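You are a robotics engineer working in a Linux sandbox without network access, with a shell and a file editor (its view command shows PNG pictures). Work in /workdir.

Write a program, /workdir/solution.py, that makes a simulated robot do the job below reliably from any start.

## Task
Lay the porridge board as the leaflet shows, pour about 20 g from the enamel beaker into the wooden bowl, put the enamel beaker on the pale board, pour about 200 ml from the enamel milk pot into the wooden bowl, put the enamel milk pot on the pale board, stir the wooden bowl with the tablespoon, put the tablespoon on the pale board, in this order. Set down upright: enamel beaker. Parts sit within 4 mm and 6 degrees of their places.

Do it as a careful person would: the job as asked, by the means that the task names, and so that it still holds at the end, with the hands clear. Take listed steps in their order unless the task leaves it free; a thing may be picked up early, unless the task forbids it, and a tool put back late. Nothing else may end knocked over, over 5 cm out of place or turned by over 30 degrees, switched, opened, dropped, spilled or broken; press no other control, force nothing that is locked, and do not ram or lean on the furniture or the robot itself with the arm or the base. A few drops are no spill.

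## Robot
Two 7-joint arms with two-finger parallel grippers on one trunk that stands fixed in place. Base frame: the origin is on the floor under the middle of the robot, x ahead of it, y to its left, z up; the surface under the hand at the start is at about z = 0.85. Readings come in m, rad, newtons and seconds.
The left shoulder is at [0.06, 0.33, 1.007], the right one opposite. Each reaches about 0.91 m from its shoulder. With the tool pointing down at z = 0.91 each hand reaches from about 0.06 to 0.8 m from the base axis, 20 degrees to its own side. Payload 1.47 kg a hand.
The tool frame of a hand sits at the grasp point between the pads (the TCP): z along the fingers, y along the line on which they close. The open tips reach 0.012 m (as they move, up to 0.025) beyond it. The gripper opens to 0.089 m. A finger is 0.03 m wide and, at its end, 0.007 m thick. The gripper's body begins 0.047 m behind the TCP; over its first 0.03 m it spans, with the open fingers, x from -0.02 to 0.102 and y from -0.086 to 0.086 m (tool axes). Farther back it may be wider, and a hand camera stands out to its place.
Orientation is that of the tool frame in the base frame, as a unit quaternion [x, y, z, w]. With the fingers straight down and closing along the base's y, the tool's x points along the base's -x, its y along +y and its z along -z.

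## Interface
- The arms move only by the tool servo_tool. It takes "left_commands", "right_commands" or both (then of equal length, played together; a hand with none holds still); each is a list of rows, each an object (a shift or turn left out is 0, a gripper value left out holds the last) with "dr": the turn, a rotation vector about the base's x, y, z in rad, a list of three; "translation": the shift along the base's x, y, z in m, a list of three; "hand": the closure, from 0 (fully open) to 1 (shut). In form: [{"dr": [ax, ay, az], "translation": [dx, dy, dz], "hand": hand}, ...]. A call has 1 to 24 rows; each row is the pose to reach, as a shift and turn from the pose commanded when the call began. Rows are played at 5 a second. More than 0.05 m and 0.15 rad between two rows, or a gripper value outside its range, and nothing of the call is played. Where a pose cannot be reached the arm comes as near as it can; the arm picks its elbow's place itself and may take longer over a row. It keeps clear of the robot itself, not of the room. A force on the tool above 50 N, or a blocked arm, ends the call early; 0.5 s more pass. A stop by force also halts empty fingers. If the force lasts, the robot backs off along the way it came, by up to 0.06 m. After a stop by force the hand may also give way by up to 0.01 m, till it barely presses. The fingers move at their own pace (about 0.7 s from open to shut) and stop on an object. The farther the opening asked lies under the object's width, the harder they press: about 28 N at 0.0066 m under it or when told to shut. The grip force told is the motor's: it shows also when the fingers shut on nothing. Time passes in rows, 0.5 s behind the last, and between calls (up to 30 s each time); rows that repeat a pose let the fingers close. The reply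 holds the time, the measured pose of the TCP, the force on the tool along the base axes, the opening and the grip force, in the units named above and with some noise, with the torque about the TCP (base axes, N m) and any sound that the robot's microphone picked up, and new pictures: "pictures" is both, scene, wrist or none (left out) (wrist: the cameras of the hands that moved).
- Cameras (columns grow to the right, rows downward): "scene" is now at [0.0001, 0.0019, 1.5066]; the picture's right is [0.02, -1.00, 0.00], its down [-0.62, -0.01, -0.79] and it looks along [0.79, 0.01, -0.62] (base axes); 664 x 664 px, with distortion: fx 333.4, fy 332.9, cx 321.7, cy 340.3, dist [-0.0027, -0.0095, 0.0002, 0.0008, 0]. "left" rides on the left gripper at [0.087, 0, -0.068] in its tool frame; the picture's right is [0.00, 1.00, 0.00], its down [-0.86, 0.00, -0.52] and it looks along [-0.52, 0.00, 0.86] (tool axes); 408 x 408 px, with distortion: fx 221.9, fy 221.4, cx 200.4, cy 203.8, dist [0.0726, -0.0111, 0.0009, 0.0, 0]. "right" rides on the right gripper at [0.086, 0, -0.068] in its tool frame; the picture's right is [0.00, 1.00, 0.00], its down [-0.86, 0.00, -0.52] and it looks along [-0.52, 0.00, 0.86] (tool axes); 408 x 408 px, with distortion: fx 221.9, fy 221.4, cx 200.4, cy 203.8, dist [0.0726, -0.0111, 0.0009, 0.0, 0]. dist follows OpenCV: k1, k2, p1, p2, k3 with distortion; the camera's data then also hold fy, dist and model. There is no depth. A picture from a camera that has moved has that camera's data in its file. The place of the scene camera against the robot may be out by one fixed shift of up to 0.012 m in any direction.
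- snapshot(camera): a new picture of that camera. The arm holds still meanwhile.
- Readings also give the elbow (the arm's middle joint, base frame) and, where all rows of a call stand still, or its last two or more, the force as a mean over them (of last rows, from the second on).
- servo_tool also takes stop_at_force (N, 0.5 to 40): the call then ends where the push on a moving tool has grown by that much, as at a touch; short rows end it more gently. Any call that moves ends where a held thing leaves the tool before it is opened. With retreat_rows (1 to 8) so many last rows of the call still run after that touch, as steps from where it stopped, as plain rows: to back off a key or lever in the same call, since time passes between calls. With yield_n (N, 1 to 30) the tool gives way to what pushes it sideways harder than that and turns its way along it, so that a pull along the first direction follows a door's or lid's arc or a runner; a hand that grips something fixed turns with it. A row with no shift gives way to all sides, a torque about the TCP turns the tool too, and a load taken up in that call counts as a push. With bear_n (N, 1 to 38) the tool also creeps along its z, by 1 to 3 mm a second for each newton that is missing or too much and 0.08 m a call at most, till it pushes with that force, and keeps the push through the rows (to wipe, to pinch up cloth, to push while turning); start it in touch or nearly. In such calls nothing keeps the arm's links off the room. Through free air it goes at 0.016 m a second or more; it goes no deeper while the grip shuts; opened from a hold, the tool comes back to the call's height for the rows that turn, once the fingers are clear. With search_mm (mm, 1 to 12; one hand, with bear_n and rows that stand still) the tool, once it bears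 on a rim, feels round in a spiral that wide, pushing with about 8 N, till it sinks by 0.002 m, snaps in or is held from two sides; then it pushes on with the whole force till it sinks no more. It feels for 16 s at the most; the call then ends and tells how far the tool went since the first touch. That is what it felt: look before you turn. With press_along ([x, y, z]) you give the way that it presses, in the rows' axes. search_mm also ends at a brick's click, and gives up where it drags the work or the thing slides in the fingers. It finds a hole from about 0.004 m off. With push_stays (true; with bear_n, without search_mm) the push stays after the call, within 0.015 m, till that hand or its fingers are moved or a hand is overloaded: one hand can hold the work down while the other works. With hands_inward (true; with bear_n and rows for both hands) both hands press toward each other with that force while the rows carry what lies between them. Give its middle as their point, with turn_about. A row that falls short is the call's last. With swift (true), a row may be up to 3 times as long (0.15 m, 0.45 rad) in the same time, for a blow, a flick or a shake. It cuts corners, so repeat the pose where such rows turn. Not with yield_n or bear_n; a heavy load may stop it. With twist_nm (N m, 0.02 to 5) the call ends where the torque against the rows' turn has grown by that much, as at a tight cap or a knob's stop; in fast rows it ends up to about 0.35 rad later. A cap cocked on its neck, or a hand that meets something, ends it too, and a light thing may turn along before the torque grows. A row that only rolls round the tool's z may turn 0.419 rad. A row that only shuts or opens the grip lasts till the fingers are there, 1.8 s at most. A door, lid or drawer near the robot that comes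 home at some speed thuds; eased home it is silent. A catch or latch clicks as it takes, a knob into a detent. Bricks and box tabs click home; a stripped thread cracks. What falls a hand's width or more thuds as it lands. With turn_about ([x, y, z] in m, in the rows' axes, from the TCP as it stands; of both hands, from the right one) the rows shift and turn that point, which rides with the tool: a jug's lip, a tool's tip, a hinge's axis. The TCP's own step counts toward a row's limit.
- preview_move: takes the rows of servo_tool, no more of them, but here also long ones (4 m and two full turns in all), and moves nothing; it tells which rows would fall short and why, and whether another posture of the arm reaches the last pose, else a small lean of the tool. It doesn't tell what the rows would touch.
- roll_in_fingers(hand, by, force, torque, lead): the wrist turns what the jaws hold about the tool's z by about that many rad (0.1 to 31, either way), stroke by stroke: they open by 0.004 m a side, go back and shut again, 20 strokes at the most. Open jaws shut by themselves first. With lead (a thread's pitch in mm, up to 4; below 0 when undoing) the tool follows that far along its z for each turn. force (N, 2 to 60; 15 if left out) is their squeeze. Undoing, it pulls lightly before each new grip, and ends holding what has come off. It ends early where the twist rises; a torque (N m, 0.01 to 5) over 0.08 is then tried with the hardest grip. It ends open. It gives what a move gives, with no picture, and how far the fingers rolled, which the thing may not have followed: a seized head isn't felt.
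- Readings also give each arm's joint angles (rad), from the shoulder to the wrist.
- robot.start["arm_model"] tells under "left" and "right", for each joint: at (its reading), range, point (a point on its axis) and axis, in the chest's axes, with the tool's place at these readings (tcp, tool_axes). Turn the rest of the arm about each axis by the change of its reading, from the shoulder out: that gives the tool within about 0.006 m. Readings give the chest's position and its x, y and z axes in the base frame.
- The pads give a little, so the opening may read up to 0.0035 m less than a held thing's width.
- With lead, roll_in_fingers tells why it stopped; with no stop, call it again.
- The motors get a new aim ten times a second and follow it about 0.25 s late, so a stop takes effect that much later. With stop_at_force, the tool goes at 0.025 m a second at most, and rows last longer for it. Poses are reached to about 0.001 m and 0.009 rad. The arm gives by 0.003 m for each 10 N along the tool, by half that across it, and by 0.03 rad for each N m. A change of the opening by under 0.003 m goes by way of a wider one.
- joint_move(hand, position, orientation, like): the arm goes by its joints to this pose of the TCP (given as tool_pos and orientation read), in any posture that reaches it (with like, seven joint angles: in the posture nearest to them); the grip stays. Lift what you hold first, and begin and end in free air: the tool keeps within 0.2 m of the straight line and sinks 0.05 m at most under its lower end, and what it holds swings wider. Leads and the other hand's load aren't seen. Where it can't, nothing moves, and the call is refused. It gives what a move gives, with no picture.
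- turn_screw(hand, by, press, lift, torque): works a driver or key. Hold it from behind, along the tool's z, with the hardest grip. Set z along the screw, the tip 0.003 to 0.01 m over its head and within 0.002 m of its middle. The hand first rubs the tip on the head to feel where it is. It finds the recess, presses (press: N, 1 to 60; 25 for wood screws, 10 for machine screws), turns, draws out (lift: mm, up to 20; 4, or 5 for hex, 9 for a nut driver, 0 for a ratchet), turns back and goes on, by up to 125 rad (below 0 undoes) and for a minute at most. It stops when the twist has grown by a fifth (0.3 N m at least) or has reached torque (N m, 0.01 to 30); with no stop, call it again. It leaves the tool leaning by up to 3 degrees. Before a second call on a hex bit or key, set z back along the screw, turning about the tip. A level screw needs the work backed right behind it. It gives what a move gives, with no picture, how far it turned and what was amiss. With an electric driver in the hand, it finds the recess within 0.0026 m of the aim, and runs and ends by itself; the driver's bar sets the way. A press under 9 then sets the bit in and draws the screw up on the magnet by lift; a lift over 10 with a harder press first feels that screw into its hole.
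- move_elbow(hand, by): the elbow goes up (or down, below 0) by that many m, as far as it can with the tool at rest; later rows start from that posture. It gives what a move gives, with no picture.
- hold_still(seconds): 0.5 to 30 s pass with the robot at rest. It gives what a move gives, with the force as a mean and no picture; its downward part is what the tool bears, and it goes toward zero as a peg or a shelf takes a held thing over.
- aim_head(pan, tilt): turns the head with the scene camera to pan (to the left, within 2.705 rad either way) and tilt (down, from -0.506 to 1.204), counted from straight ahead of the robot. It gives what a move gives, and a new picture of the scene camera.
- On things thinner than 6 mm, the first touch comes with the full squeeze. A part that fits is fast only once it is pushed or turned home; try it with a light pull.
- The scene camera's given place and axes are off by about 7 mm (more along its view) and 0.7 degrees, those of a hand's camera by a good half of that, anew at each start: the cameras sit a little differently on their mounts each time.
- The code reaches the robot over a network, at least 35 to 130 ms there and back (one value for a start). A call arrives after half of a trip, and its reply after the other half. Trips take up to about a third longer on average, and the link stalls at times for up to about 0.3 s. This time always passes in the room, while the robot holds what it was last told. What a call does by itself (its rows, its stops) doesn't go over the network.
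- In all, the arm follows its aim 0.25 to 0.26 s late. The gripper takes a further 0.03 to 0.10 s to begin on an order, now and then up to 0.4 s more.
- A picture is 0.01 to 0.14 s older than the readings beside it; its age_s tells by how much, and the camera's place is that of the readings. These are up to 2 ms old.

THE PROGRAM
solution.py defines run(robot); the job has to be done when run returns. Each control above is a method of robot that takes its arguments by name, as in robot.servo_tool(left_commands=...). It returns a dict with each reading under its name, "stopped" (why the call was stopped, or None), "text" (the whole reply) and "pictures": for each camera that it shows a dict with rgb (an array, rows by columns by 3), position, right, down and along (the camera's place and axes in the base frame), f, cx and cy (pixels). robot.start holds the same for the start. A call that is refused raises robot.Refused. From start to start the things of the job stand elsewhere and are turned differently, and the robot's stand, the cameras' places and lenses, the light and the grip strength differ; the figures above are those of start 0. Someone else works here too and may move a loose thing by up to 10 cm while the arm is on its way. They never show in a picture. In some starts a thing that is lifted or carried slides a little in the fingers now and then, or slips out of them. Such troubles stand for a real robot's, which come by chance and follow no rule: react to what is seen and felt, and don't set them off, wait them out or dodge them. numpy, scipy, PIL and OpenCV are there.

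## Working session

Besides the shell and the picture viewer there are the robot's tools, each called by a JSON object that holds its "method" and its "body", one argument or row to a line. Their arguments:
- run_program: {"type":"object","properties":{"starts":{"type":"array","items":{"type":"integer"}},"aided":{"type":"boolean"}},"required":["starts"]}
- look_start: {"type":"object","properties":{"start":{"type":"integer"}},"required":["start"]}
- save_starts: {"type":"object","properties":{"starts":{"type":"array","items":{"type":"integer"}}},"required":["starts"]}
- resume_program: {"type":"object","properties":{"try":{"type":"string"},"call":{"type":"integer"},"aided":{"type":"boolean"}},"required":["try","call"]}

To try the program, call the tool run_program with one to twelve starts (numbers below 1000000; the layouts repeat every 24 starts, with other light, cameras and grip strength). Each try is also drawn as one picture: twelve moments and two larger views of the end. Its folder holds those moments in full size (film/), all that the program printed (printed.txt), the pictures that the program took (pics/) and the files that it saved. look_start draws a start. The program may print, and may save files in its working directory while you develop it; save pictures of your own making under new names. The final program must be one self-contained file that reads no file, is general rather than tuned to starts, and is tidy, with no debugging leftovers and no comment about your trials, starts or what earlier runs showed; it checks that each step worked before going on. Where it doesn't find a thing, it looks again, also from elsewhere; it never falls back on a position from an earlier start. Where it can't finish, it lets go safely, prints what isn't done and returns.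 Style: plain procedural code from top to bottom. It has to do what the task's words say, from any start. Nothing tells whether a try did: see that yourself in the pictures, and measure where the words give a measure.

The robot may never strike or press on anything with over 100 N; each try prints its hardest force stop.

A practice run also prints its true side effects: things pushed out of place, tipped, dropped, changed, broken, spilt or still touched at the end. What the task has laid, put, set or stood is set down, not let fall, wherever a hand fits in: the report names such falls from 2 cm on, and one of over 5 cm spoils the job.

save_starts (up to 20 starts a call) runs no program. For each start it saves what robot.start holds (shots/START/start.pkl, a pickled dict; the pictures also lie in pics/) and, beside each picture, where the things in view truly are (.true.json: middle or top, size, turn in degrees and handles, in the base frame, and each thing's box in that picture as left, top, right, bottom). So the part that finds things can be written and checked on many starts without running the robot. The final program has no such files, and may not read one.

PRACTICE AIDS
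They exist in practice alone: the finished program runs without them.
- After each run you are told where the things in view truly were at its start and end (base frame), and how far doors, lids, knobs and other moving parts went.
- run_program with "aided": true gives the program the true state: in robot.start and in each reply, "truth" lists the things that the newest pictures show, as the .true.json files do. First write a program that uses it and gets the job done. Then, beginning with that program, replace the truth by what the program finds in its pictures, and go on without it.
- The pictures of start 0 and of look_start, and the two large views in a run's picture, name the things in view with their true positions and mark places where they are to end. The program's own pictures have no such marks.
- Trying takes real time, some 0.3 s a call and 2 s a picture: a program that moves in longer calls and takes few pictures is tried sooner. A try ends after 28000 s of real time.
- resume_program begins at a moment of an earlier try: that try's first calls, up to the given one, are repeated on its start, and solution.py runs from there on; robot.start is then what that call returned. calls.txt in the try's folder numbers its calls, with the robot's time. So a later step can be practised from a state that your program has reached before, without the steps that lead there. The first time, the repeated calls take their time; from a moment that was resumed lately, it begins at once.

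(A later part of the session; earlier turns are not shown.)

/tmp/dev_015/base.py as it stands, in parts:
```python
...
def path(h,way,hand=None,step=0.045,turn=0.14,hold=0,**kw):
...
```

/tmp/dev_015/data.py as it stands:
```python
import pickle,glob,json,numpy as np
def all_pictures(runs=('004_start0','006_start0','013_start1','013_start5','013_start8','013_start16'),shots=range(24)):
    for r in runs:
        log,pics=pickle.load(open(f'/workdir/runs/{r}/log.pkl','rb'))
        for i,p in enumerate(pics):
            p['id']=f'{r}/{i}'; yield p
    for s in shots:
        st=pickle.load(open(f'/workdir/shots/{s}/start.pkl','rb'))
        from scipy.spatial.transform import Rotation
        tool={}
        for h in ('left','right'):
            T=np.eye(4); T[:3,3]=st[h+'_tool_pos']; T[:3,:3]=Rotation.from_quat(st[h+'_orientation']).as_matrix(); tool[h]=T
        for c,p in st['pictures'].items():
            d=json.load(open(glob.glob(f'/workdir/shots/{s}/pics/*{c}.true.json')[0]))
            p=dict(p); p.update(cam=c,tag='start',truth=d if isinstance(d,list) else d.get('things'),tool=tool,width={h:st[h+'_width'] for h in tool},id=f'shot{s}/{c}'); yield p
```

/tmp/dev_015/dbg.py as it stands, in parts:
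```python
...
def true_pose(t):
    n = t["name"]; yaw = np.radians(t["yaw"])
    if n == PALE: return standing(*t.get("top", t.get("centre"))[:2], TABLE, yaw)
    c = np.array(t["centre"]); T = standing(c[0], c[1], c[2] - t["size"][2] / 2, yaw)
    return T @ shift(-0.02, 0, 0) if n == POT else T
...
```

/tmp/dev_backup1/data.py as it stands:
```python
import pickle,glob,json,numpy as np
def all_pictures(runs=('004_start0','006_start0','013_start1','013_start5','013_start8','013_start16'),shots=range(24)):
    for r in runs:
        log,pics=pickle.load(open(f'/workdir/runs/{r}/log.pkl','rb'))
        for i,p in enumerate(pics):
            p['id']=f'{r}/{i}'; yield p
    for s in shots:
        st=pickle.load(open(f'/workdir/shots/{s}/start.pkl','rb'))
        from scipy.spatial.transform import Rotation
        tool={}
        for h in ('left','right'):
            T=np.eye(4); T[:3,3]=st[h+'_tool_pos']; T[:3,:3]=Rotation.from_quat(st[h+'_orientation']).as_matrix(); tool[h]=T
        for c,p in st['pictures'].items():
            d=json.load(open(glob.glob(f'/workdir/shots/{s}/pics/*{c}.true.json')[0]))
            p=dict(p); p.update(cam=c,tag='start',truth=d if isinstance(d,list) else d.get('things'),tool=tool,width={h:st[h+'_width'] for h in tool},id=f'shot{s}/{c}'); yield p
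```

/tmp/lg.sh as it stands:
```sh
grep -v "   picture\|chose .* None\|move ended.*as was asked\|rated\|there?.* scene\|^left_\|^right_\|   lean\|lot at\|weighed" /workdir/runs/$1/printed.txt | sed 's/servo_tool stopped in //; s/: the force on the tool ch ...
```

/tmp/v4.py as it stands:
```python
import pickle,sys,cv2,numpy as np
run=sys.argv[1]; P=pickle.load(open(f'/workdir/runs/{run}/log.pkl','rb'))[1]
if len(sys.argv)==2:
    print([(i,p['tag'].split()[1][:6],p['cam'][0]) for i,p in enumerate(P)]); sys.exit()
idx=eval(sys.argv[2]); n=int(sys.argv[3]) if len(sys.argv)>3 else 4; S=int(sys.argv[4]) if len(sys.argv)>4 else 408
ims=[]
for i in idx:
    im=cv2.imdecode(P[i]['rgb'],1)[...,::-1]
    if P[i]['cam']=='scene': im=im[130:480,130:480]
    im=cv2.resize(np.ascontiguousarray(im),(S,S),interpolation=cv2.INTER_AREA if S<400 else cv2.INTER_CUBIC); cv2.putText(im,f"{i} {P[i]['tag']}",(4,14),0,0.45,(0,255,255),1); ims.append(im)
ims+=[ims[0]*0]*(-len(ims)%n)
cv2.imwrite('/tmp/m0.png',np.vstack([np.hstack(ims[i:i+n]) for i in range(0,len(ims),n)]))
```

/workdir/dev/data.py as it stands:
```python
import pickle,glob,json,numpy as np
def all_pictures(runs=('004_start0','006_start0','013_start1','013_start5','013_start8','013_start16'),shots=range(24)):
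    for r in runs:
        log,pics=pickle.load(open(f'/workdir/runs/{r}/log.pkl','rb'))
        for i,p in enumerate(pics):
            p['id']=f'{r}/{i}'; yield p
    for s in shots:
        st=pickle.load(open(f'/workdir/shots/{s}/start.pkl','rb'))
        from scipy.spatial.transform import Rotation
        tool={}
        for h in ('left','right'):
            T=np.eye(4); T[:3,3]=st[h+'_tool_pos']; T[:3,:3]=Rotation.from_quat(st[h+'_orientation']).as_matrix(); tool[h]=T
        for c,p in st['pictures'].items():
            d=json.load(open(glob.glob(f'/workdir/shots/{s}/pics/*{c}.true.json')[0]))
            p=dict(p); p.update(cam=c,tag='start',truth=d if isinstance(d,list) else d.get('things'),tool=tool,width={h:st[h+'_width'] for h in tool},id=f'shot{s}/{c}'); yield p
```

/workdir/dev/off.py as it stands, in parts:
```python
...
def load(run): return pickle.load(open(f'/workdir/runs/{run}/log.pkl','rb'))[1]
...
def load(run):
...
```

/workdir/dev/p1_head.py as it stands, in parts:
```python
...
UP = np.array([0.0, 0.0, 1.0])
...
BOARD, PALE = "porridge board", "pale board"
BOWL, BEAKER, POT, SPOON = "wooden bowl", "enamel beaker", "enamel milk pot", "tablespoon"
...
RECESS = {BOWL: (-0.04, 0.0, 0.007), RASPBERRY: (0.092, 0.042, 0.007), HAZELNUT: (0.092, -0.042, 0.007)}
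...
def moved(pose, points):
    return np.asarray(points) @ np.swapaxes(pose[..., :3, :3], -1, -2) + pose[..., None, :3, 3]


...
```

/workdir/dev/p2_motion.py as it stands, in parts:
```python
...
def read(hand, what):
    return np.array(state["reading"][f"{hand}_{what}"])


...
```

```bash
cd /workdir; cat > /tmp/v5.py <<'E'
exec(open('/workdir/dev/off.py').read())
import glob,os
for f in sorted(glob.glob('/workdir/runs/01[4-6]*')):
    run=os.path.basename(f)
    try: P=pickle.load(open(f+'/log.pkl','rb'))[1]
    except Exception as e: continue
    first=None; out=[]
    for i,p in enumerate(P):
        t={t['name']:t for t in p['truth'] or ()}
        if p['held']==BOWL and BOWL in t:
            T=p['tool'][p['hand']]; G=p['grip']; E=T@G
            d=np.array(t[BOWL]['centre'])-moved(E,[(0,0,.0315)])[0]
            rad=T[:3,3]-E[:3,3]; rad[2]=0; rad/=np.linalg.norm(rad); tan=np.cross(UP,rad); tan*=np.sign(tan@T[:3,0])
            if p['cam']!='scene': out.append('%s(%.1f %.1f %.1f)'%(p['tag'].split()[1][:2],1000*d@rad,1000*d@tan,1000*d[2]))
            was=True
        elif p['held'] is None and out and BOWL in t and BOARD in t:
            L=np.linalg.inv(true_pose(t[BOARD]))@true_pose(t[BOWL]); off=true_pose(t[BOARD])[:3,:3]@(L[:3,3]-RECESS[BOWL])
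            goal=moved(last['things'][BOARD],[RECESS[BOWL]])[0]-moved(true_pose(t[BOARD]),[RECESS[BOWL]])[0]
            print(run,*out,'| final rad %.1f tan %.1f | goal err rad %.1f tan %.1f'%(1000*off@rad,1000*off@tan,1000*goal@rad,1000*goal@tan),'w %.4f'%last['width'][last['hand']]); out=[]
        last=p
E
python3 /tmp/v5.py
```

```text
014_start0 ch(1.3 1.6 1.9) ch(-11.6 7.9 -10.4) | final rad -11.3 tan 7.2 | goal err rad 0.0 tan 0.7 w 0.0071
014_start0 ch(0.7 3.1 0.7) ch(-1.4 -7.2 -3.4) | final rad -1.8 tan -4.1 | goal err rad 0.3 tan 0.4 w 0.0073
014_start0 ch(1.1 -0.2 0.9) ch(0.4 0.9 0.5) | final rad -1.0 tan 2.0 | goal err rad -0.0 tan 0.1 w 0.0073
014_start0 ch(2.3 -0.1 2.4) ch(0.4 0.3 0.1) | final rad -2.0 tan 1.0 | goal err rad -0.8 tan 0.2 w 0.0070
014_start1 ch(1.3 0.4 2.7) ch(0.1 2.2 -1.8) | final rad -1.9 tan 0.5 | goal err rad 0.1 tan -0.4 w 0.0073
014_start23 ch(1.0 1.1 1.0) ch(-1.0 0.6 -0.6) | final rad -0.5 tan 0.9 | goal err rad -0.4 tan -0.4 w 0.0074
014_start5 ch(1.9 0.1 0.9) ch(-1.9 4.3 2.6) | final rad -0.8 tan 3.6 | goal err rad -0.5 tan -0.8 w 0.0072
014_start5 ch(2.2 0.2 2.7) ch(2.3 3.3 5.0) | final rad -0.4 tan 3.2 | goal err rad -1.7 tan 0.5 w 0.0074
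014_start5 ch(1.2 -0.4 3.0) ch(0.1 5.4 4.5) | final rad -1.8 tan 5.6 | goal err rad -1.5 tan 0.3 w 0.0078
014_start5 ch(2.4 -0.0 3.9) ch(-0.4 3.6 3.0) | final rad -0.7 tan 1.3 | goal err rad -1.7 tan -0.0 w 0.0071
015_start13 no(2.4 0.2 0.6) ch(2.6 1.1 -0.4) ch(2.9 -0.1 -1.3) ch(2.2 0.4 -1.3) | final rad 3.5 tan 0.7 | goal err rad 0.6 tan 0.2 w 0.0070
015_start13 no(2.0 0.9 -0.8) ch(1.7 0.9 -1.2) ch(1.7 1.1 -0.8) ch(1.7 1.6 -0.9) | final rad 2.5 tan 2.2 | goal err rad -0.5 tan 1.1 w 0.0072
015_start16 no(1.7 0.5 0.3) ch(2.0 -0.1 -1.0) ch(2.4 0.1 -0.0) ch(2.1 0.3 -0.3) | final rad 3.4 tan 1.1 | goal err rad 0.6 tan -0.3 w 0.0075
015_start2 no(2.2 0.2 1.6) ch(2.2 -0.8 1.1) ch(2.3 -0.8 0.9) ch(2.2 -0.7 0.7) | final rad 1.7 tan 1.2 | goal err rad -1.1 tan 0.1 w 0.0076
015_start21 no(2.1 0.0 -0.3) ch(2.4 -1.1 -0.3) ch(2.4 -0.7 -1.0) ch(1.9 -1.3 -0.5) | final rad 3.2 tan -1.6 | goal err rad 1.5 tan -0.0 w 0.0075
015_start21 no(1.4 0.1 -1.6) ch(1.8 0.7 -1.6) ch(1.7 0.0 -1.8) ch(2.1 0.3 -1.8) | final rad -0.4 tan -2.2 | goal err rad -1.2 tan -0.3 w 0.0076
015_start5 no(1.8 0.2 -1.1) ch(1.8 0.1 -1.8) ch(1.9 0.3 -1.8) ch(2.4 -0.2 -2.0) | final rad 0.7 tan -0.6 | goal err rad -1.1 tan -1.1 w 0.0068
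015_start8 no(2.2 0.5 -1.8) ch(2.1 0.7 -2.0) ch(2.1 0.7 -2.5) ch(1.7 -0.2 -3.0) | final rad 3.0 tan 0.4 | goal err rad 0.9 tan -0.4 w 0.0072
015_start9 no(2.2 0.9 0.7) ch(2.5 -0.1 1.5) ch(2.7 0.3 1.0) ch(3.0 -0.1 1.2) | final rad 3.7 tan -0.0 | goal err rad 1.0 tan 1.2 w 0.0073
015_start9 no(2.9 -0.2 -0.1) ch(2.9 -0.8 0.1) ch(2.0 -0.3 -0.2) ch(2.4 -0.8 -0.3) | final rad 2.3 tan 2.7 | goal err rad 0.9 tan 1.9 w 0.0074
015_start9 no(1.9 -0.3 -0.6) ch(2.5 -0.2 -0.8) ch(2.3 -0.5 -1.8) ch(1.9 -0.6 -1.3) | final rad 1.6 tan 0.5 | goal err rad -1.2 tan 1.4 w 0.0071
015_start9 no(3.2 1.5 1.7) ch(0.3 0.6 -5.2) ch(4.0 2.7 3.3) ch(3.9 2.9 3.6) | final rad 2.1 tan 4.1 | goal err rad -1.2 tan 1.2 w 0.0073
015_start9 no(3.2 1.1 3.0) ch(3.3 0.1 2.3) ch(3.4 0.3 3.5) ch(3.2 1.1 2.9) | final rad -0.3 tan 0.8 | goal err rad -3.7 tan 0.2 w 0.0077
015_start9 no(2.2 0.3 -0.9) ch(1.8 0.2 -2.0) ch(2.3 0.0 -1.5) ch(2.6 0.0 -2.6) | final rad 2.9 tan 2.3 | goal err rad 1.4 tan 2.6 w 0.0069
015_start9 no(3.1 1.4 1.6) ch(2.9 0.5 1.6) ch(3.3 1.0 1.4) ch(3.2 0.9 0.6) | final rad -1.1 tan 1.4 | goal err rad -3.5 tan 0.6 w 0.0078
016_start0 no(2.6 -0.0 -0.4) ch(1.6 0.3 -0.8) ch(1.8 -0.6 -1.1) ch(2.2 0.1 -1.5) | final rad 2.1 tan 0.7 | goal err rad -1.0 tan 0.5 w 0.0072
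016_start0 no(1.9 -0.0 -0.6) ch(1.7 -1.3 -1.3) ch(2.4 -0.9 -1.4) ch(2.1 -0.8 -1.4) | final rad 1.0 tan -1.0 | goal err rad -1.4 tan 1.0 w 0.0078
016_start10 no(2.0 1.4 1.4) ch(2.7 1.0 1.6) ch(1.9 0.7 1.2) ch(2.8 1.2 0.4) | final rad 3.1 tan 0.6 | goal err rad -0.1 tan -1.2 w 0.0072
016_start10 no(2.7 0.0 -0.6) ch(2.3 0.0 -1.7) ch(1.3 -0.2 -6.7) ch(3.2 -1.8 -0.6) ch(2.9 -2.3 -1.1) | final rad 3.0 tan -3.0 | goal err rad -1.8 tan 0.1 w 0.0072
016_start10 no(2.5 -1.2 1.2) ch(2.5 -0.6 0.7) ch(2.4 -0.9 0.8) ch(3.2 -1.3 0.1) | final rad 2.0 tan -0.0 | goal err rad -2.5 tan 0.1 w 0.0071
016_start10 no(2.0 -1.0 0.2) ch(2.2 -1.6 -0.2) ch(2.0 -0.7 -0.4) ch(2.0 -0.9 0.1) | final rad 2.0 tan -1.0 | goal err rad -1.8 tan -0.9 w 0.0072
016_start10 no(2.0 0.1 -0.9) ch(1.8 -0.8 -1.0) ch(1.8 -0.8 -1.0) ch(1.6 -0.6 -1.2) | final rad 0.0 tan -1.0 | goal err rad -1.8 tan -0.8 w 0.0073
016_start21 no(2.1 -0.7 0.1) ch(1.6 0.1 0.2) ch(2.3 -0.1 0.0) ch(2.2 -0.8 -0.5) | final rad 4.1 tan -1.1 | goal err rad 1.4 tan -0.0 w 0.0072
016_start21 no(1.2 0.7 -1.4) ch(1.5 1.0 -1.5) ch(2.0 0.5 -1.5) ch(1.7 1.2 -1.4) | final rad 3.0 tan 1.0 | goal err rad -0.9 tan 0.1 w 0.0074
016_start21 no(2.1 0.9 -0.1) ch(2.3 0.5 0.2) ch(2.3 0.4 -0.1) ch(1.8 0.8 -0.9) | final rad 4.0 tan 1.0 | goal err rad -0.6 tan -0.9 w 0.0070
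016_start21 no(1.9 0.8 -0.5) ch(1.2 1.1 -0.5) ch(2.1 0.4 -1.3) ch(2.4 1.6 -1.5) | final rad -1.0 tan -0.3 | goal err rad -1.8 tan -1.4 w 0.0070
016_start5 no(1.6 0.2 -1.1) ch(2.0 0.1 -2.4) ch(1.9 -0.8 -2.1) ch(2.2 -0.2 -1.8) | final rad 0.0 tan -1.3 | goal err rad -0.7 tan -1.0 w 0.0070
016_start7 no(3.0 1.2 0.9) ch(2.2 0.8 0.4) ch(2.3 -0.2 -0.2) ch(2.3 1.2 -0.2) | final rad 0.6 tan -0.3 | goal err rad -0.9 tan 0.2 w 0.0071
016_start9 no(2.6 0.3 0.4) ch(2.8 0.2 -0.5) ch(2.6 0.3 -0.9) ch(3.2 -0.1 -0.8) | final rad 0.8 tan 1.8 | goal err rad -1.8 tan 0.0 w 0.0067
016_start9 no(2.4 0.2 0.4) ch(2.1 -0.2 0.1) ch(1.8 -0.2 0.3) ch(2.5 0.6 -0.2) | final rad 1.1 tan -1.1 | goal err rad -1.2 tan 0.9 w 0.0074
016_start9 no(2.2 1.3 0.5) ch(2.3 1.2 -0.0) ch(2.5 0.2 -0.2) ch(3.0 0.6 -0.3) | final rad 0.9 tan 1.2 | goal err rad -0.4 tan 1.0 w 0.0078
```

```bash
cd /workdir; /tmp/lg.sh 016_start7 190 | sed -n '/STEP pour/,$p' | head -70; ls runs/016_start7; python3 /tmp/v4.py 016_start7 | tr ')' '\n' | sed -n 28,70p | tr '\n' ' '
```

```text
[72 134|273] STEP pour 200 ml from the milk pot
[76 138|285] chose left milk pot 2.29 room 0.016 arm 0.157 margin 0.72 jerk 0.27 reach 0.564 own 0.18 of 66
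[78 145|291]    wall milk pot 0 0.0
[78 145|291]    wall milk pot 0 0.0
[84 154|304] located milk pot  [-1.1 -1.6  0. ] yaw -180/-180 tilt 0.0/0
[84 154|306] chose left milk pot 4.08 room 0.015 arm 0.161 margin 0.60 jerk 0.75 reach 0.574 own 0.24 of 6
[86 158|311]    still there? milk pot 0.72 0.76  [-1.1 -1.6  0. ] yaw -180/-180 tilt 0.0/0
[90 163|316] grasped milk pot 0.0096 [-0.0001 -0.0011 -0.    ]  [-1.1 -1.6  0. ] yaw -180/-180 tilt 0.0/0
[93 164|321] hold milk pot best 1.5 0.0013 0.60 still 0.60
[93 164|321]    width 0.0085  [-0.2 -3.   0.3] yaw 180/179 tilt 6.5/7
[95 164|329] chose left milk pot 2.95 room 0.015 arm 0.082 margin 0.60 jerk 0.18 reach 0.608 own 0.11 of 7
[97 170|348] hold milk pot best -3.0 0.0013 0.39 still 0.39
[97 170|348]    width 0.0085  [ 1.9 -1.8 -0.1] yaw -138/-139 tilt 0.3/2
[100 194|416] heading -90.00000000000001 -1.2722218725854067e-14
[103 201|490] move ended left None 0.013743725484686225 [-1.623 -0.88   2.257  1.204 -0.553  1.81   0.361] ['left hand out of reach, approached as far as the arm can: row 6 (row 6: the arm w
[104 203|516] recover the milk pot could not be carried all the way
[106 205|540] hold milk pot best 0.0 0.0000 0.47 still 0.47
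[106 205|540]    width 0.0085  [ 0.5 -2.9  0.3] yaw -138/-139 tilt 0.4/2
[107 205|550] chose left milk pot 1.36 room 0.037 arm 0.193 margin 0.52 jerk 0.12 reach 0.408 own 0.46 of 55
[109 208|561] hold milk pot best -1.5 0.0000 0.53 still 0.53
[109 208|561]    width 0.0085  [ 1.2 -2.   0.5] yaw -150/-151 tilt 0.2/2
[113 214|581]    stopped: row 7 (left hand) (touch)
[113 214|581] lowered milk pot 0.0012 [ 0.0006 -0.0001] True
[121 227|609] chose left milk pot 1.68 room 0.016 arm 0.179 margin 0.67 jerk 0.23 reach 0.557 own 0.20 of 63
[123 232|614]    wall milk pot 0 0.0
[123 232|614]    wall milk pot 0 0.0
[123 232|614]    wall milk pot 0 0.0
[129 238|628] located milk pot  [-0.7 -0.9 -0. ] yaw -150/-150 tilt 0.0/0
[129 238|633] chose left milk pot 2.66 room 0.016 arm 0.180 margin 0.13 jerk 0.22 reach 0.557 own 0.20 of 40
[131 243|639]    still there? milk pot 0.78 0.82  [-0.7 -0.9 -0. ] yaw -150/-150 tilt 0.0/0
[135 249|646] grasped milk pot 0.007 [ 0.0009 -0.0019  0.0013]  [-0.7 -0.9 -0. ] yaw -150/-150 tilt 0.0/0
[138 251|652] hold milk pot best 1.5 0.0000 0.73 still 0.73
[138 251|652]    width 0.0070  [ 0.8 -0.8 -2.9] yaw -150/-152 tilt 6.6/5
[140 251|657] chose left milk pot 1.42 room 0.016 arm 0.205 margin 0.75 jerk 0.22 reach 0.562 own 0.20 of 5
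[141 254|668]    stopped: row 11 (left hand): the held thing left the tool; the commanded pose is now the measured one
[141 254|668] move ended left stopped in row 11 (left hand): the held thing left the tool; the commanded pose is now the measured one 0.1619790592667919 [-0.29  -0.143  0.473  1.878  0.115  
[141 254|668] recover the milk pot could not be carried all the way
[145 260|681]    wall milk pot 1 0.03
[147 262|687]    wall milk pot 0 0.0
[151 268|698]    wall milk pot 0 0.0
[151 268|698]    wall milk pot 0 0.0
Stopped: the milk pot is nowhere to be seen.
[165 291|733] recover the milk pot is nowhere to be seen
Not done: pour 200 ml from the milk pot.
Not done: put the milk pot on the pale board.
Not done: check that everything is still in its place.
wall 744.729189157486 cpu 62.789469714
calls.txt
film
film.png
log.pkl
pics
printed.txt
saves.pkl
solution.py
, (27, 'look', 'l' , (28, 'look', 'l' , (29, 'look', 'l' , (30, 'keep_t', 's' , (31, 'keep_t', 's' , (32, 'look', 'l' , (33, 'look', 'l' , (34, 'look', 'l' , (35, 'look', 'l' , (36, 'grasp', 'l' , (37, 'note_l', 'l' , (38, 'check_', 'l' , (39, 'note_l', 'l' , (40, 'keep_t', 's' , (41, 'check_', 'l' , (42, 'keep_t', 's' , (43, 'look', 'r' , (44, 'check_', 'l' , (45, 'keep_t', 's' , (46, 'check_', 'l' , (47, 'keep_t', 's' , (48, 'keep_t', 's' , (49, 'keep_t', 's' , (50, 'look', 'l' , (51, 'look', 'l' , (52, 'look', 'l' , (53, 'look', 'l' , (54, 'grasp', 'l' , (55, 'note_l', 'l' , (56, 'check_', 'l' , (57, 'note_l', 'l' , (58, 'keep_t', 's' , (59, 'look', 'l' , (60, 'look', 'l' , (61, 'look', 'l' , (62, 'look', 'l' , (63, 'look', 'l' , (64, 'look', 'l' , (65, 'look', 'r' , (66, 'look', 'r' , (67, 'look', 'r' , (68, 'look', 'r' , (69, 'look', 'l' 
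```

```bash
cd /workdir; python3 /tmp/v4.py 016_start7 "[54,55,56,57,59,60,61,62,63,64,65,69]" 4 380; sed -n '/held thing left/,$p' runs/016_start7/printed.txt | grep -v "chose" | cut -c1-150 | head -50
```

```text
[141 254|668]    stopped: servo_tool stopped in row 11 (left hand): the held thing left the tool; the commanded pose is now the measured one
[141 254|668] move ended left stopped in row 11 (left hand): the held thing left the tool; the commanded pose is now the measured one 0.16197905926679
[141 254|668] recover the enamel milk pot could not be carried all the way
[145 260|681]    picture 59 left 145 look
[145 260|681]    rated enamel milk pot 0.25 [0.4786 0.1737 0.8993] -24 0
[145 260|681]    rated enamel milk pot 0.68 [0.4053 0.297  0.8992] -165 0
[145 260|681]    wall enamel milk pot 1 0.03
[145 260|681]    rated enamel milk pot 0.4 [0.3903 0.3586 0.8993] 45 0
[145 260|682]    rated enamel milk pot 0.34 [0.4892 0.0963 0.9152] 105 0
[147 262|686]    picture 60 left 147 look
[147 262|687]    rated enamel milk pot 0.28 [0.4855 0.1631 0.8992] -87 0
[147 262|687]    rated enamel milk pot 0.98 [0.4058 0.2973 0.8992] -162 0
[147 262|687]    wall enamel milk pot 0 0.0
[147 262|687]    rated enamel milk pot 0.42 [0.3353 0.3081 0.8992] 147 0
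[147 262|687]    rated enamel milk pot 0.45 [0.5002 0.0574 0.9152] 93 0
[149 265|693]    picture 61 left 149 look
[149 265|693]    rated enamel milk pot 0.19 [0.4761 0.1731 0.8992] -171 0
[149 265|693]    rated enamel milk pot 0.55 [0.3936 0.2877 0.8992] 30 0
[149 265|693]    rated enamel milk pot 0.47 [0.4273 0.0729 0.9153] -129 0
[149 265|693]    rated enamel milk pot 0.35 [0.2188 0.1556 0.8993] -147 0
[151 268|697]    picture 62 left 151 look
[151 268|698]    rated enamel milk pot 0.29 [0.4806 0.1704 0.8993] -117 0
[151 268|698]    rated enamel milk pot 0.98 [0.4055 0.2971 0.8992] -165 0
[151 268|698]    wall enamel milk pot 0 0.0
[151 268|698]    rated enamel milk pot 0.98 [0.4055 0.2971 0.8992] -165 0
[151 268|698]    wall enamel milk pot 0 0.0
[151 268|698]    rated enamel milk pot 0.37 [0.3376 0.2232 0.8992] -168 0
[153 270|702]    picture 63 left 153 look
[153 270|702]    rated enamel milk pot 0.35 [0.4605 0.1785 0.8992] -171 0
[153 270|702]    rated enamel milk pot 0.46 [0.514  0.0915 0.9153] -177 0
[153 270|703]    rated enamel milk pot 0.45 [0.52   0.0594 0.9153] 159 0
[153 270|703]    rated enamel milk pot 0.36 [0.4618 0.1364 0.8993] 123 0
[155 273|707]    picture 64 left 155 look
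[155 273|707]    rated enamel milk pot 0.37 [0.4901 0.1891 0.8993] -171 0
[155 273|707]    rated enamel milk pot 0.3 [0.4571 0.2338 0.8993] 135 0
[155 273|707]    rated enamel milk pot 0.37 [0.4751 0.4644 0.8993] 51 0
[155 273|707]    rated enamel milk pot 0.37 [0.4493 0.4094 0.8993] 84 0
[159 279|716]    picture 65 right 159 look
[159 279|716]    rated enamel milk pot 0.36 [0.4635 0.1691 0.8993] -129 0
[159 279|716]    rated enamel milk pot 0.48 [ 0.3885 -0.0527  0.9153] 27 0
[159 279|716]    rated enamel milk pot 0.41 [ 0.4036 -0.0183  0.9153] 18 0
[159 279|716]    rated enamel milk pot 0.39 [ 0.4981 -0.0259  0.9153] 0 0
[161 282|721]    picture 66 right 161 look
[161 282|721]    rated enamel milk pot 0.3 [0.4568 0.1501 0.8992] -171 0
[161 282|721]    rated enamel milk pot 0.43 [ 0.7693 -0.2524  0.8993] 60 0
[161 282|721]    rated enamel milk pot 0.42 [ 0.7357 -0.167   0.8992] 0 0
[161 282|721]    rated enamel milk pot 0.4 [ 0.5114 -0.0534  0.9153] 96 0
[163 286|726]    picture 67 right 163 look
[163 286|726]    rated enamel milk pot 0.3 [0.4568 0.1501 0.8992] -171 0
[163 286|727]    rated enamel milk pot 0.53 [ 0.542  -0.5104  0.8993] 0 0
```

View /tmp/m0.png

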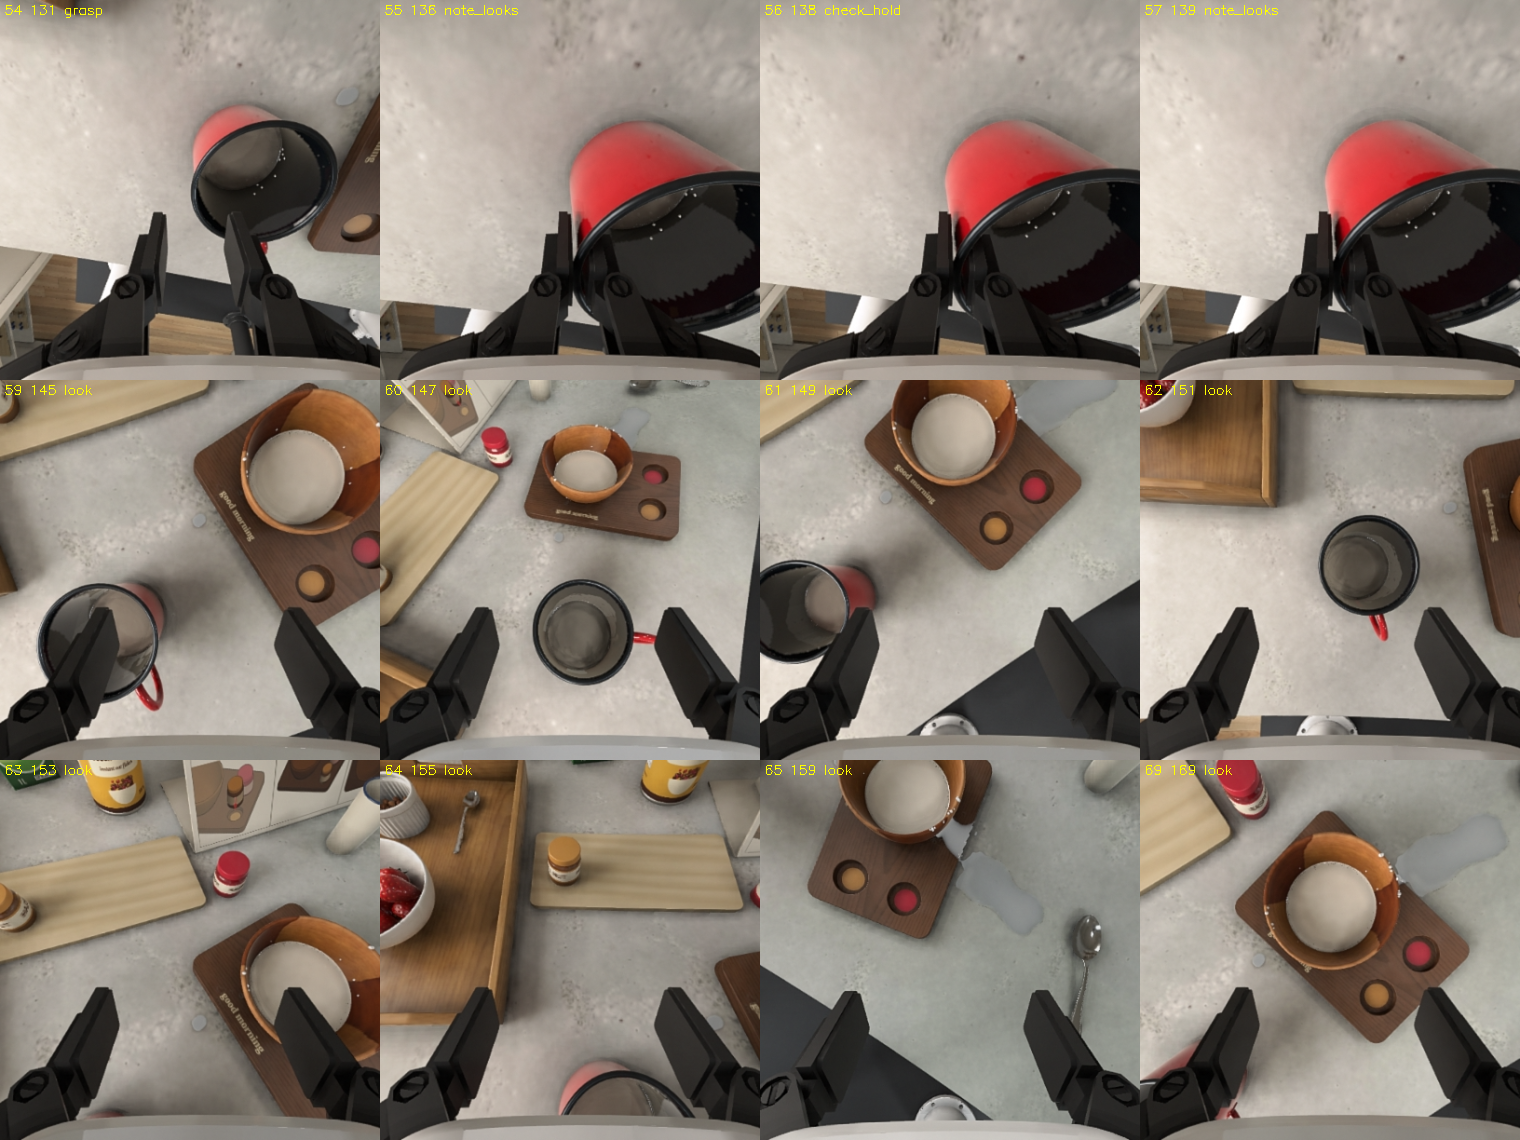

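```bash
cd /workdir; python3 /tmp/v4.py 016_start7 "[41,42,43,44,45,46]" 3 480; sed -n '100,106p;139,144p' runs/016_start7/calls.txt | cut -c1-400; grep -h "grasped enamel milk" runs/*/printed.txt | cut -c1-90; grep -n "move ended" runs/016_start7/printed.txt | cut -c1-700; grep -l "left the tool" runs/*/printed.txt
```

```text
100 132.1 s preview_move
101 134.3 s servo_tool
102 134.4 s snapshot
103 134.8 s preview_move
104 136.4 s servo_tool
105 138.2 s joint_move
106 138.3 s snapshot
139 194.5 s preview_move
140 197.9 s servo_tool
141 198.0 s snapshot
142 201.1 s servo_tool
143 202.9 s servo_tool
144 205.0 s servo_tool
[231 400|817] grasped enamel milk pot 0.0095 [-0.0002 -0.0001  0.0007] | err mm [0.8 0.9 0
[220 360|773] grasped enamel milk pot 0.0091 [0.0005 0.0012 0.0019] | err mm [-1.5 -0.8  0
[247 399|867] grasped enamel milk pot 0.0079 [0.0001 0.0006 0.0004] | err mm [-1.  -0.8  0
[185 326|800] grasped enamel milk pot 0.0076 [ 0.0007  0.     -0.0007] | err mm [-0.3 -0.5
[207 360|870] grasped enamel milk pot 0.0072 [-0.0008 -0.0011 -0.0004] | err mm [-0.4  0.4
[548 2274|3803] grasped enamel milk pot 0.0096 [0.0011 0.0001 0.0006] | err mm [-0.1  0.2 
[355 1416|2634] grasped enamel milk pot 0.0071 [ 0.0008 -0.      0.0028] | err mm [-0.8 -0
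[405 1946|3366] grasped enamel milk pot 0.0096 [ 0.0003 -0.0007  0.0009] | err mm [-0.2  0
[423 1559|2722] grasped enamel milk pot 0.0097 [-0.0007  0.0001 -0.0004] | err mm [-0.4 -0
[118 199|409] grasped enamel milk pot 0.0093 [0.0003 0.0001 0.0006] | err mm [ 1.8  0.5 -0
[226 310|640] grasped enamel milk pot 0.0097 [0.0002 0.0001 0.0007] | err mm [-0.7  0.  -0
[90 163|316] grasped enamel milk pot 0.0096 [-0.0001 -0.0011 -0.    ] | err mm [-1.1 -1.6 
[135 249|646] grasped enamel milk pot 0.007 [ 0.0009 -0.0019  0.0013] | err mm [-0.7 -0.9 
109:[64 124|258] move ended left stopped in row 8 (left hand): the force on the tool changed by as much as was asked; the commanded pose now lies on the row's line, as far along as the tool got 0.02329674355689129 [-0.52   0.337  0.951  1.967  0.035  0.948  0.061] 
165:[103 201|490] move ended left None 0.013743725484686225 [-1.623 -0.88   2.257  1.204 -0.553  1.81   0.361] ['left hand out of reach, approached as far as the arm can: row 6 (row 6: the arm would meet the other arm; short by 0.007 m and 0.052 rad)']
178:[113 214|581] move ended left stopped in row 7 (left hand): the force on the tool changed by as much as was asked; the commanded pose now lies on the row's line, as far along as the tool got 0.02410008131329615 [-1.936  1.108  2.089  2.637 -1.016  1.044  0.562] 
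218:[141 254|668] move ended left stopped in row 11 (left hand): the held thing left the tool; the commanded pose is now the measured one 0.1619790592667919 [-0.29  -0.143  0.473  1.878  0.115  1.408  0.047] 
runs/014_start1/printed.txt
runs/014_start23/printed.txt
runs/015_start16/printed.txt
runs/016_start7/printed.txt
```

View /tmp/m0.png

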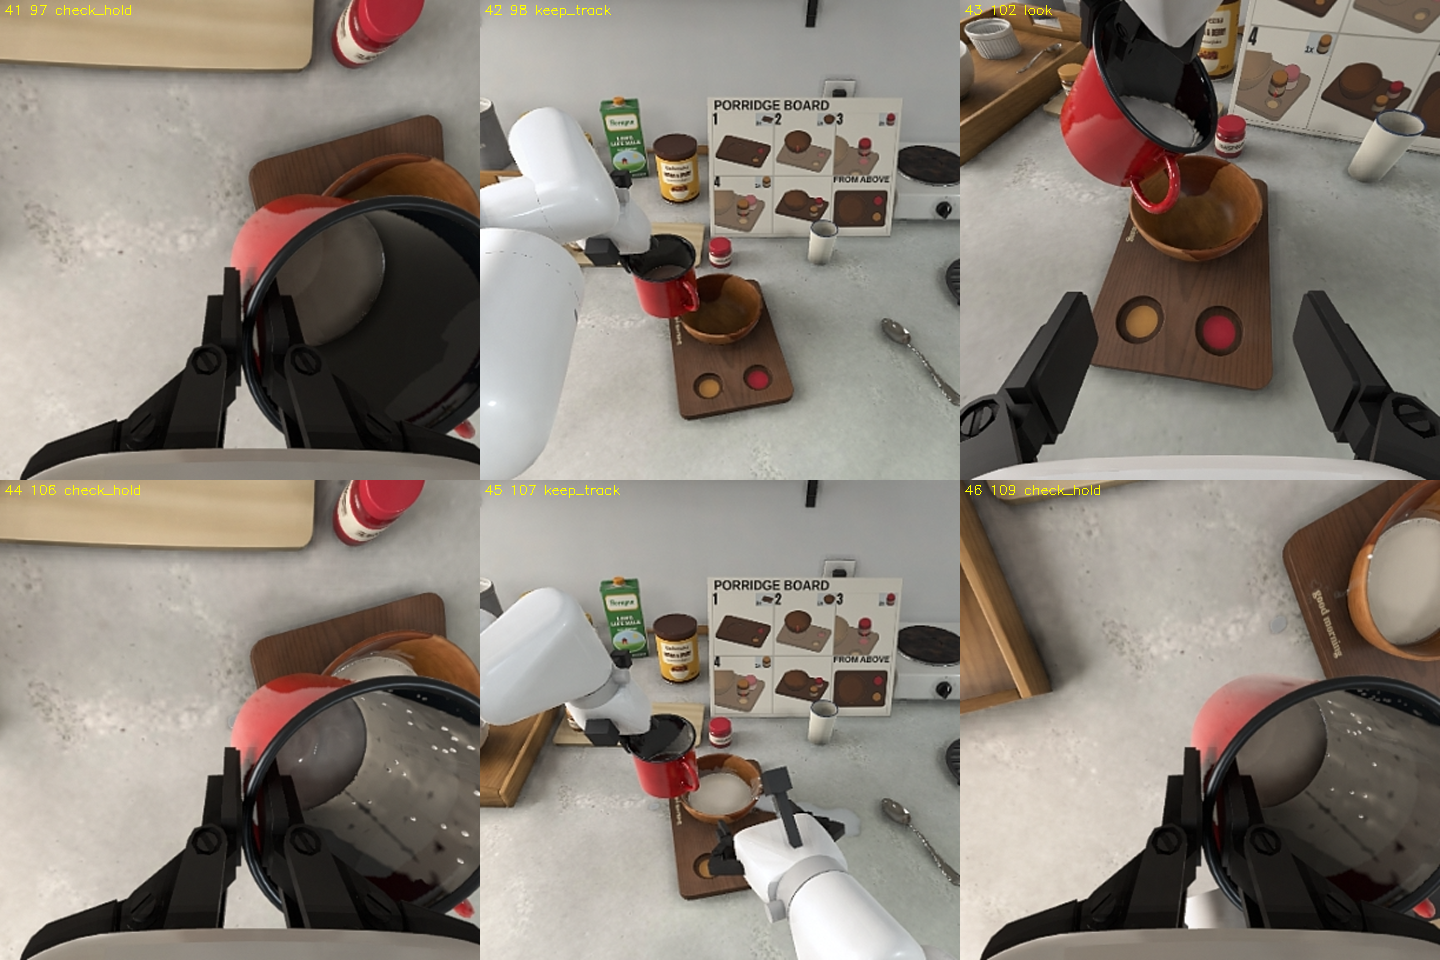

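```bash
cd /workdir; cat > /tmp/v6.py <<'E'
import pickle,sys,numpy as np
np.set_printoptions(precision=3,suppress=True,linewidth=170)
for run in sys.argv[1:]:
    L,P=pickle.load(open(f'/workdir/runs/{run}/log.pkl','rb'))
    for k,(n,c,r) in enumerate(L):
        if r.get('stopped') and 'left the tool' in r['stopped']:
            print(run,r['stopped'][:40])
            for n2,c2,r2 in L[k-4:k+2]: print('   ',n2,c2,r2['time'],np.array(r2['left_tool_pos']),r2['left_width'],np.array(r2['right_tool_pos']),r2['right_width'],[ (a,b) for a,b in r2.items() if 'sound' in a or 'heard' in a])
            for p in [p for p in P if p['call']<=n][-1:]: print('   held',p['held'],p['things'][p['held']][:3,3] if p['held'] else None)
E
python3 /tmp/v6.py 014_start1 014_start23 015_start16 016_start7; for r in 014_start1 014_start23 015_start16; do grep -A12 "left the tool" runs/$r/printed.txt | grep -v "picture\|chose" | cut -c1-140 | head -12; done
```

```text
014_start1 stopped in row 15 (right hand): the held
    273 servo_tool 437.0 [0.3   0.447 1.189] 0.0891 [ 0.549 -0.368  0.911] 0.0401 []
    274 servo_tool 438.9 [0.3   0.447 1.189] 0.0891 [ 0.567 -0.368  0.881] 0.0401 []
    275 servo_tool 440.3 [0.3   0.447 1.189] 0.0891 [ 0.567 -0.368  0.881] 0.0165 []
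    276 servo_tool 441.2 [0.3   0.447 1.189] 0.0891 [ 0.567 -0.369  0.896] 0.0165 []
    279 servo_tool 445.7 [0.299 0.447 1.189] 0.0891 [ 0.433 -0.127  1.002] 0.0 []
    280 servo_tool 447.1 [0.3   0.446 1.189] 0.0891 [ 0.434 -0.129  1.002] 0.04 []
   held tablespoon [ 0.622 -0.368  0.865]
014_start1 stopped in row 9 (left hand): the held t
    292 servo_tool 470.6 [ 0.402 -0.206  0.912] 0.0404 [ 0.3   -0.446  1.19 ] 0.0889 []
    293 servo_tool 472.5 [ 0.419 -0.207  0.88 ] 0.0404 [ 0.3   -0.446  1.19 ] 0.0889 []
    294 servo_tool 473.7 [ 0.419 -0.207  0.881] 0.0165 [ 0.3   -0.446  1.19 ] 0.0889 []
    295 servo_tool 474.6 [ 0.419 -0.207  0.896] 0.0165 [ 0.3   -0.446  1.19 ] 0.0889 []
    298 servo_tool 477.8 [ 0.421 -0.162  1.031] 0.0 [ 0.3   -0.444  1.19 ] 0.0889 []
    299 servo_tool 479.1 [ 0.418 -0.165  1.028] 0.04 [ 0.3   -0.446  1.189] 0.0889 []
   held tablespoon [ 0.477 -0.214  0.861]
014_start23 stopped in row 8 (left hand): the held t
    89 servo_tool 169.3 [0.74  0.139 0.937] 0.0655 [ 0.3   -0.446  1.189] 0.0888 []
    90 servo_tool 171.2 [0.752 0.136 0.905] 0.0655 [ 0.3   -0.446  1.189] 0.0888 []
    91 servo_tool 172.6 [0.752 0.136 0.905] 0.0477 [ 0.3   -0.446  1.189] 0.0888 []
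    92 servo_tool 173.5 [0.751 0.135 0.918] 0.0477 [ 0.3   -0.446  1.189] 0.0888 []
    95 servo_tool 176.4 [0.712 0.096 1.022] 0.0 [ 0.3   -0.447  1.19 ] 0.0888 []
    96 servo_tool 177.7 [0.714 0.1   1.022] 0.0662 [ 0.3   -0.446  1.189] 0.0888 []
   held hazelnut jar [0.746 0.136 0.877]
015_start16 stopped in row 2 (right hand): the held 
    406 servo_tool 1622.4 [0.3   0.446 1.19 ] 0.0885 [ 0.676 -0.289  0.911] 0.0403 []
    407 servo_tool 1623.2 [0.3   0.446 1.19 ] 0.0885 [ 0.676 -0.289  0.912] 0.0403 []
    408 servo_tool 1625.2 [0.3   0.446 1.19 ] 0.0885 [ 0.678 -0.271  0.882] 0.0401 []
    409 servo_tool 1626.6 [0.3   0.446 1.19 ] 0.0885 [ 0.678 -0.271  0.882] 0.0176 []
    411 servo_tool 1627.9 [0.3   0.446 1.19 ] 0.0885 [ 0.677 -0.271  0.89 ] 0.0001 []
    412 servo_tool 1629.3 [0.3   0.446 1.19 ] 0.0885 [ 0.677 -0.271  0.89 ] 0.0403 []
   held tablespoon [ 0.688 -0.215  0.85 ]
016_start7 stopped in row 11 (left hand): the held 
    133 servo_tool 245.6 [0.407 0.29  0.978] 0.035 [ 0.301 -0.446  1.19 ] 0.0889 []
    134 servo_tool 247.7 [0.407 0.289 0.942] 0.035 [ 0.301 -0.446  1.19 ] 0.0889 []
    135 servo_tool 249.1 [0.408 0.289 0.943] 0.007 [ 0.301 -0.446  1.19 ] 0.0889 []
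    137 servo_tool 250.6 [0.404 0.291 0.955] 0.007 [ 0.301 -0.446  1.19 ] 0.0889 []
    141 servo_tool 254.5 [0.486 0.222 1.071] 0.0001 [ 0.301 -0.446  1.189] 0.0889 [('heard', 'thud')]
    142 servo_tool 256.0 [0.486 0.223 1.072] 0.0349 [ 0.301 -0.445  1.19 ] 0.0889 []
   held enamel milk pot [0.414 0.252 0.858]
[279 446|1085]    stopped: servo_tool stopped in row 15 (right hand): the held thing left the tool; the commanded pose is now the measured o
[279 446|1085] move ended right stopped in row 15 (right hand): the held thing left the tool; the commanded pose is now the measured one 0.3
[279 446|1085] recover the tablespoon could not be carried all the way
[283 450|1094]    rated tablespoon 0.42 [ 0.4882 -0.1203  0.858 ] -3 0
[283 450|1099]    rated tablespoon 0.89 [ 0.4772 -0.2132  0.858 ] -7 0
[283 450|1099]    rated tablespoon 0.87 [ 0.4733 -0.2137  0.858 ] -5 0
[283 450|1099]    rated tablespoon 0.69 [ 0.4835 -0.2127  0.858 ] 172 0
[286 458|1111]    there? wooden bowl scene 0.74 1.00
--
[298 478|1149]    stopped: servo_tool stopped in row 9 (left hand): the held thing left the tool; the commanded pose is now the measured one
[298 478|1149] move ended left stopped in row 9 (left hand): the held thing left the tool; the commanded pose is now the measured one 0.2925
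[298 478|1149] recover the tablespoon could not be carried all the way
[95 176|466]    stopped: servo_tool stopped in row 8 (left hand): the held thing left the tool; the commanded pose is now the measured one
[95 176|466] move ended left stopped in row 8 (left hand): the held thing left the tool; the commanded pose is now the measured one 0.395035
[95 176|466] recover the hazelnut jar could not be carried all the way
[99 181|474]    rated hazelnut jar 0.18 [0.7067 0.0857 0.887 ] 4 0
[99 181|474]    rated hazelnut jar 0.94 [0.7464 0.1345 0.887 ] 0 0
[99 181|474]    rated hazelnut jar 0.45 [0.7527 0.126  0.8878] 120 47
[99 181|474]    rated hazelnut jar 0.4 [0.7467 0.1294 0.8858] -137 96
[102 185|483]    there? porridge board scene 0.69 0.64
[411 1628|3237]    stopped: servo_tool stopped in row 2 (right hand): the held thing left the tool; the commanded pose is now the measured o
[411 1628|3237] move ended right stopped in row 2 (right hand): the held thing left the tool; the commanded pose is now the measured one 0.0
[411 1628|3237] recover the tablespoon could not be carried all the way
[415 1634|3246]    rated tablespoon 0.87 [ 0.6844 -0.2134  0.858 ] 78 0
[419 1638|3255]    rated tablespoon 0.85 [ 0.6838 -0.2106  0.858 ] 78 0
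[419 1638|3255] located tablespoon | err mm [-1.2 -0.6  0.5] yaw 78/78 tilt 0.0/0
```

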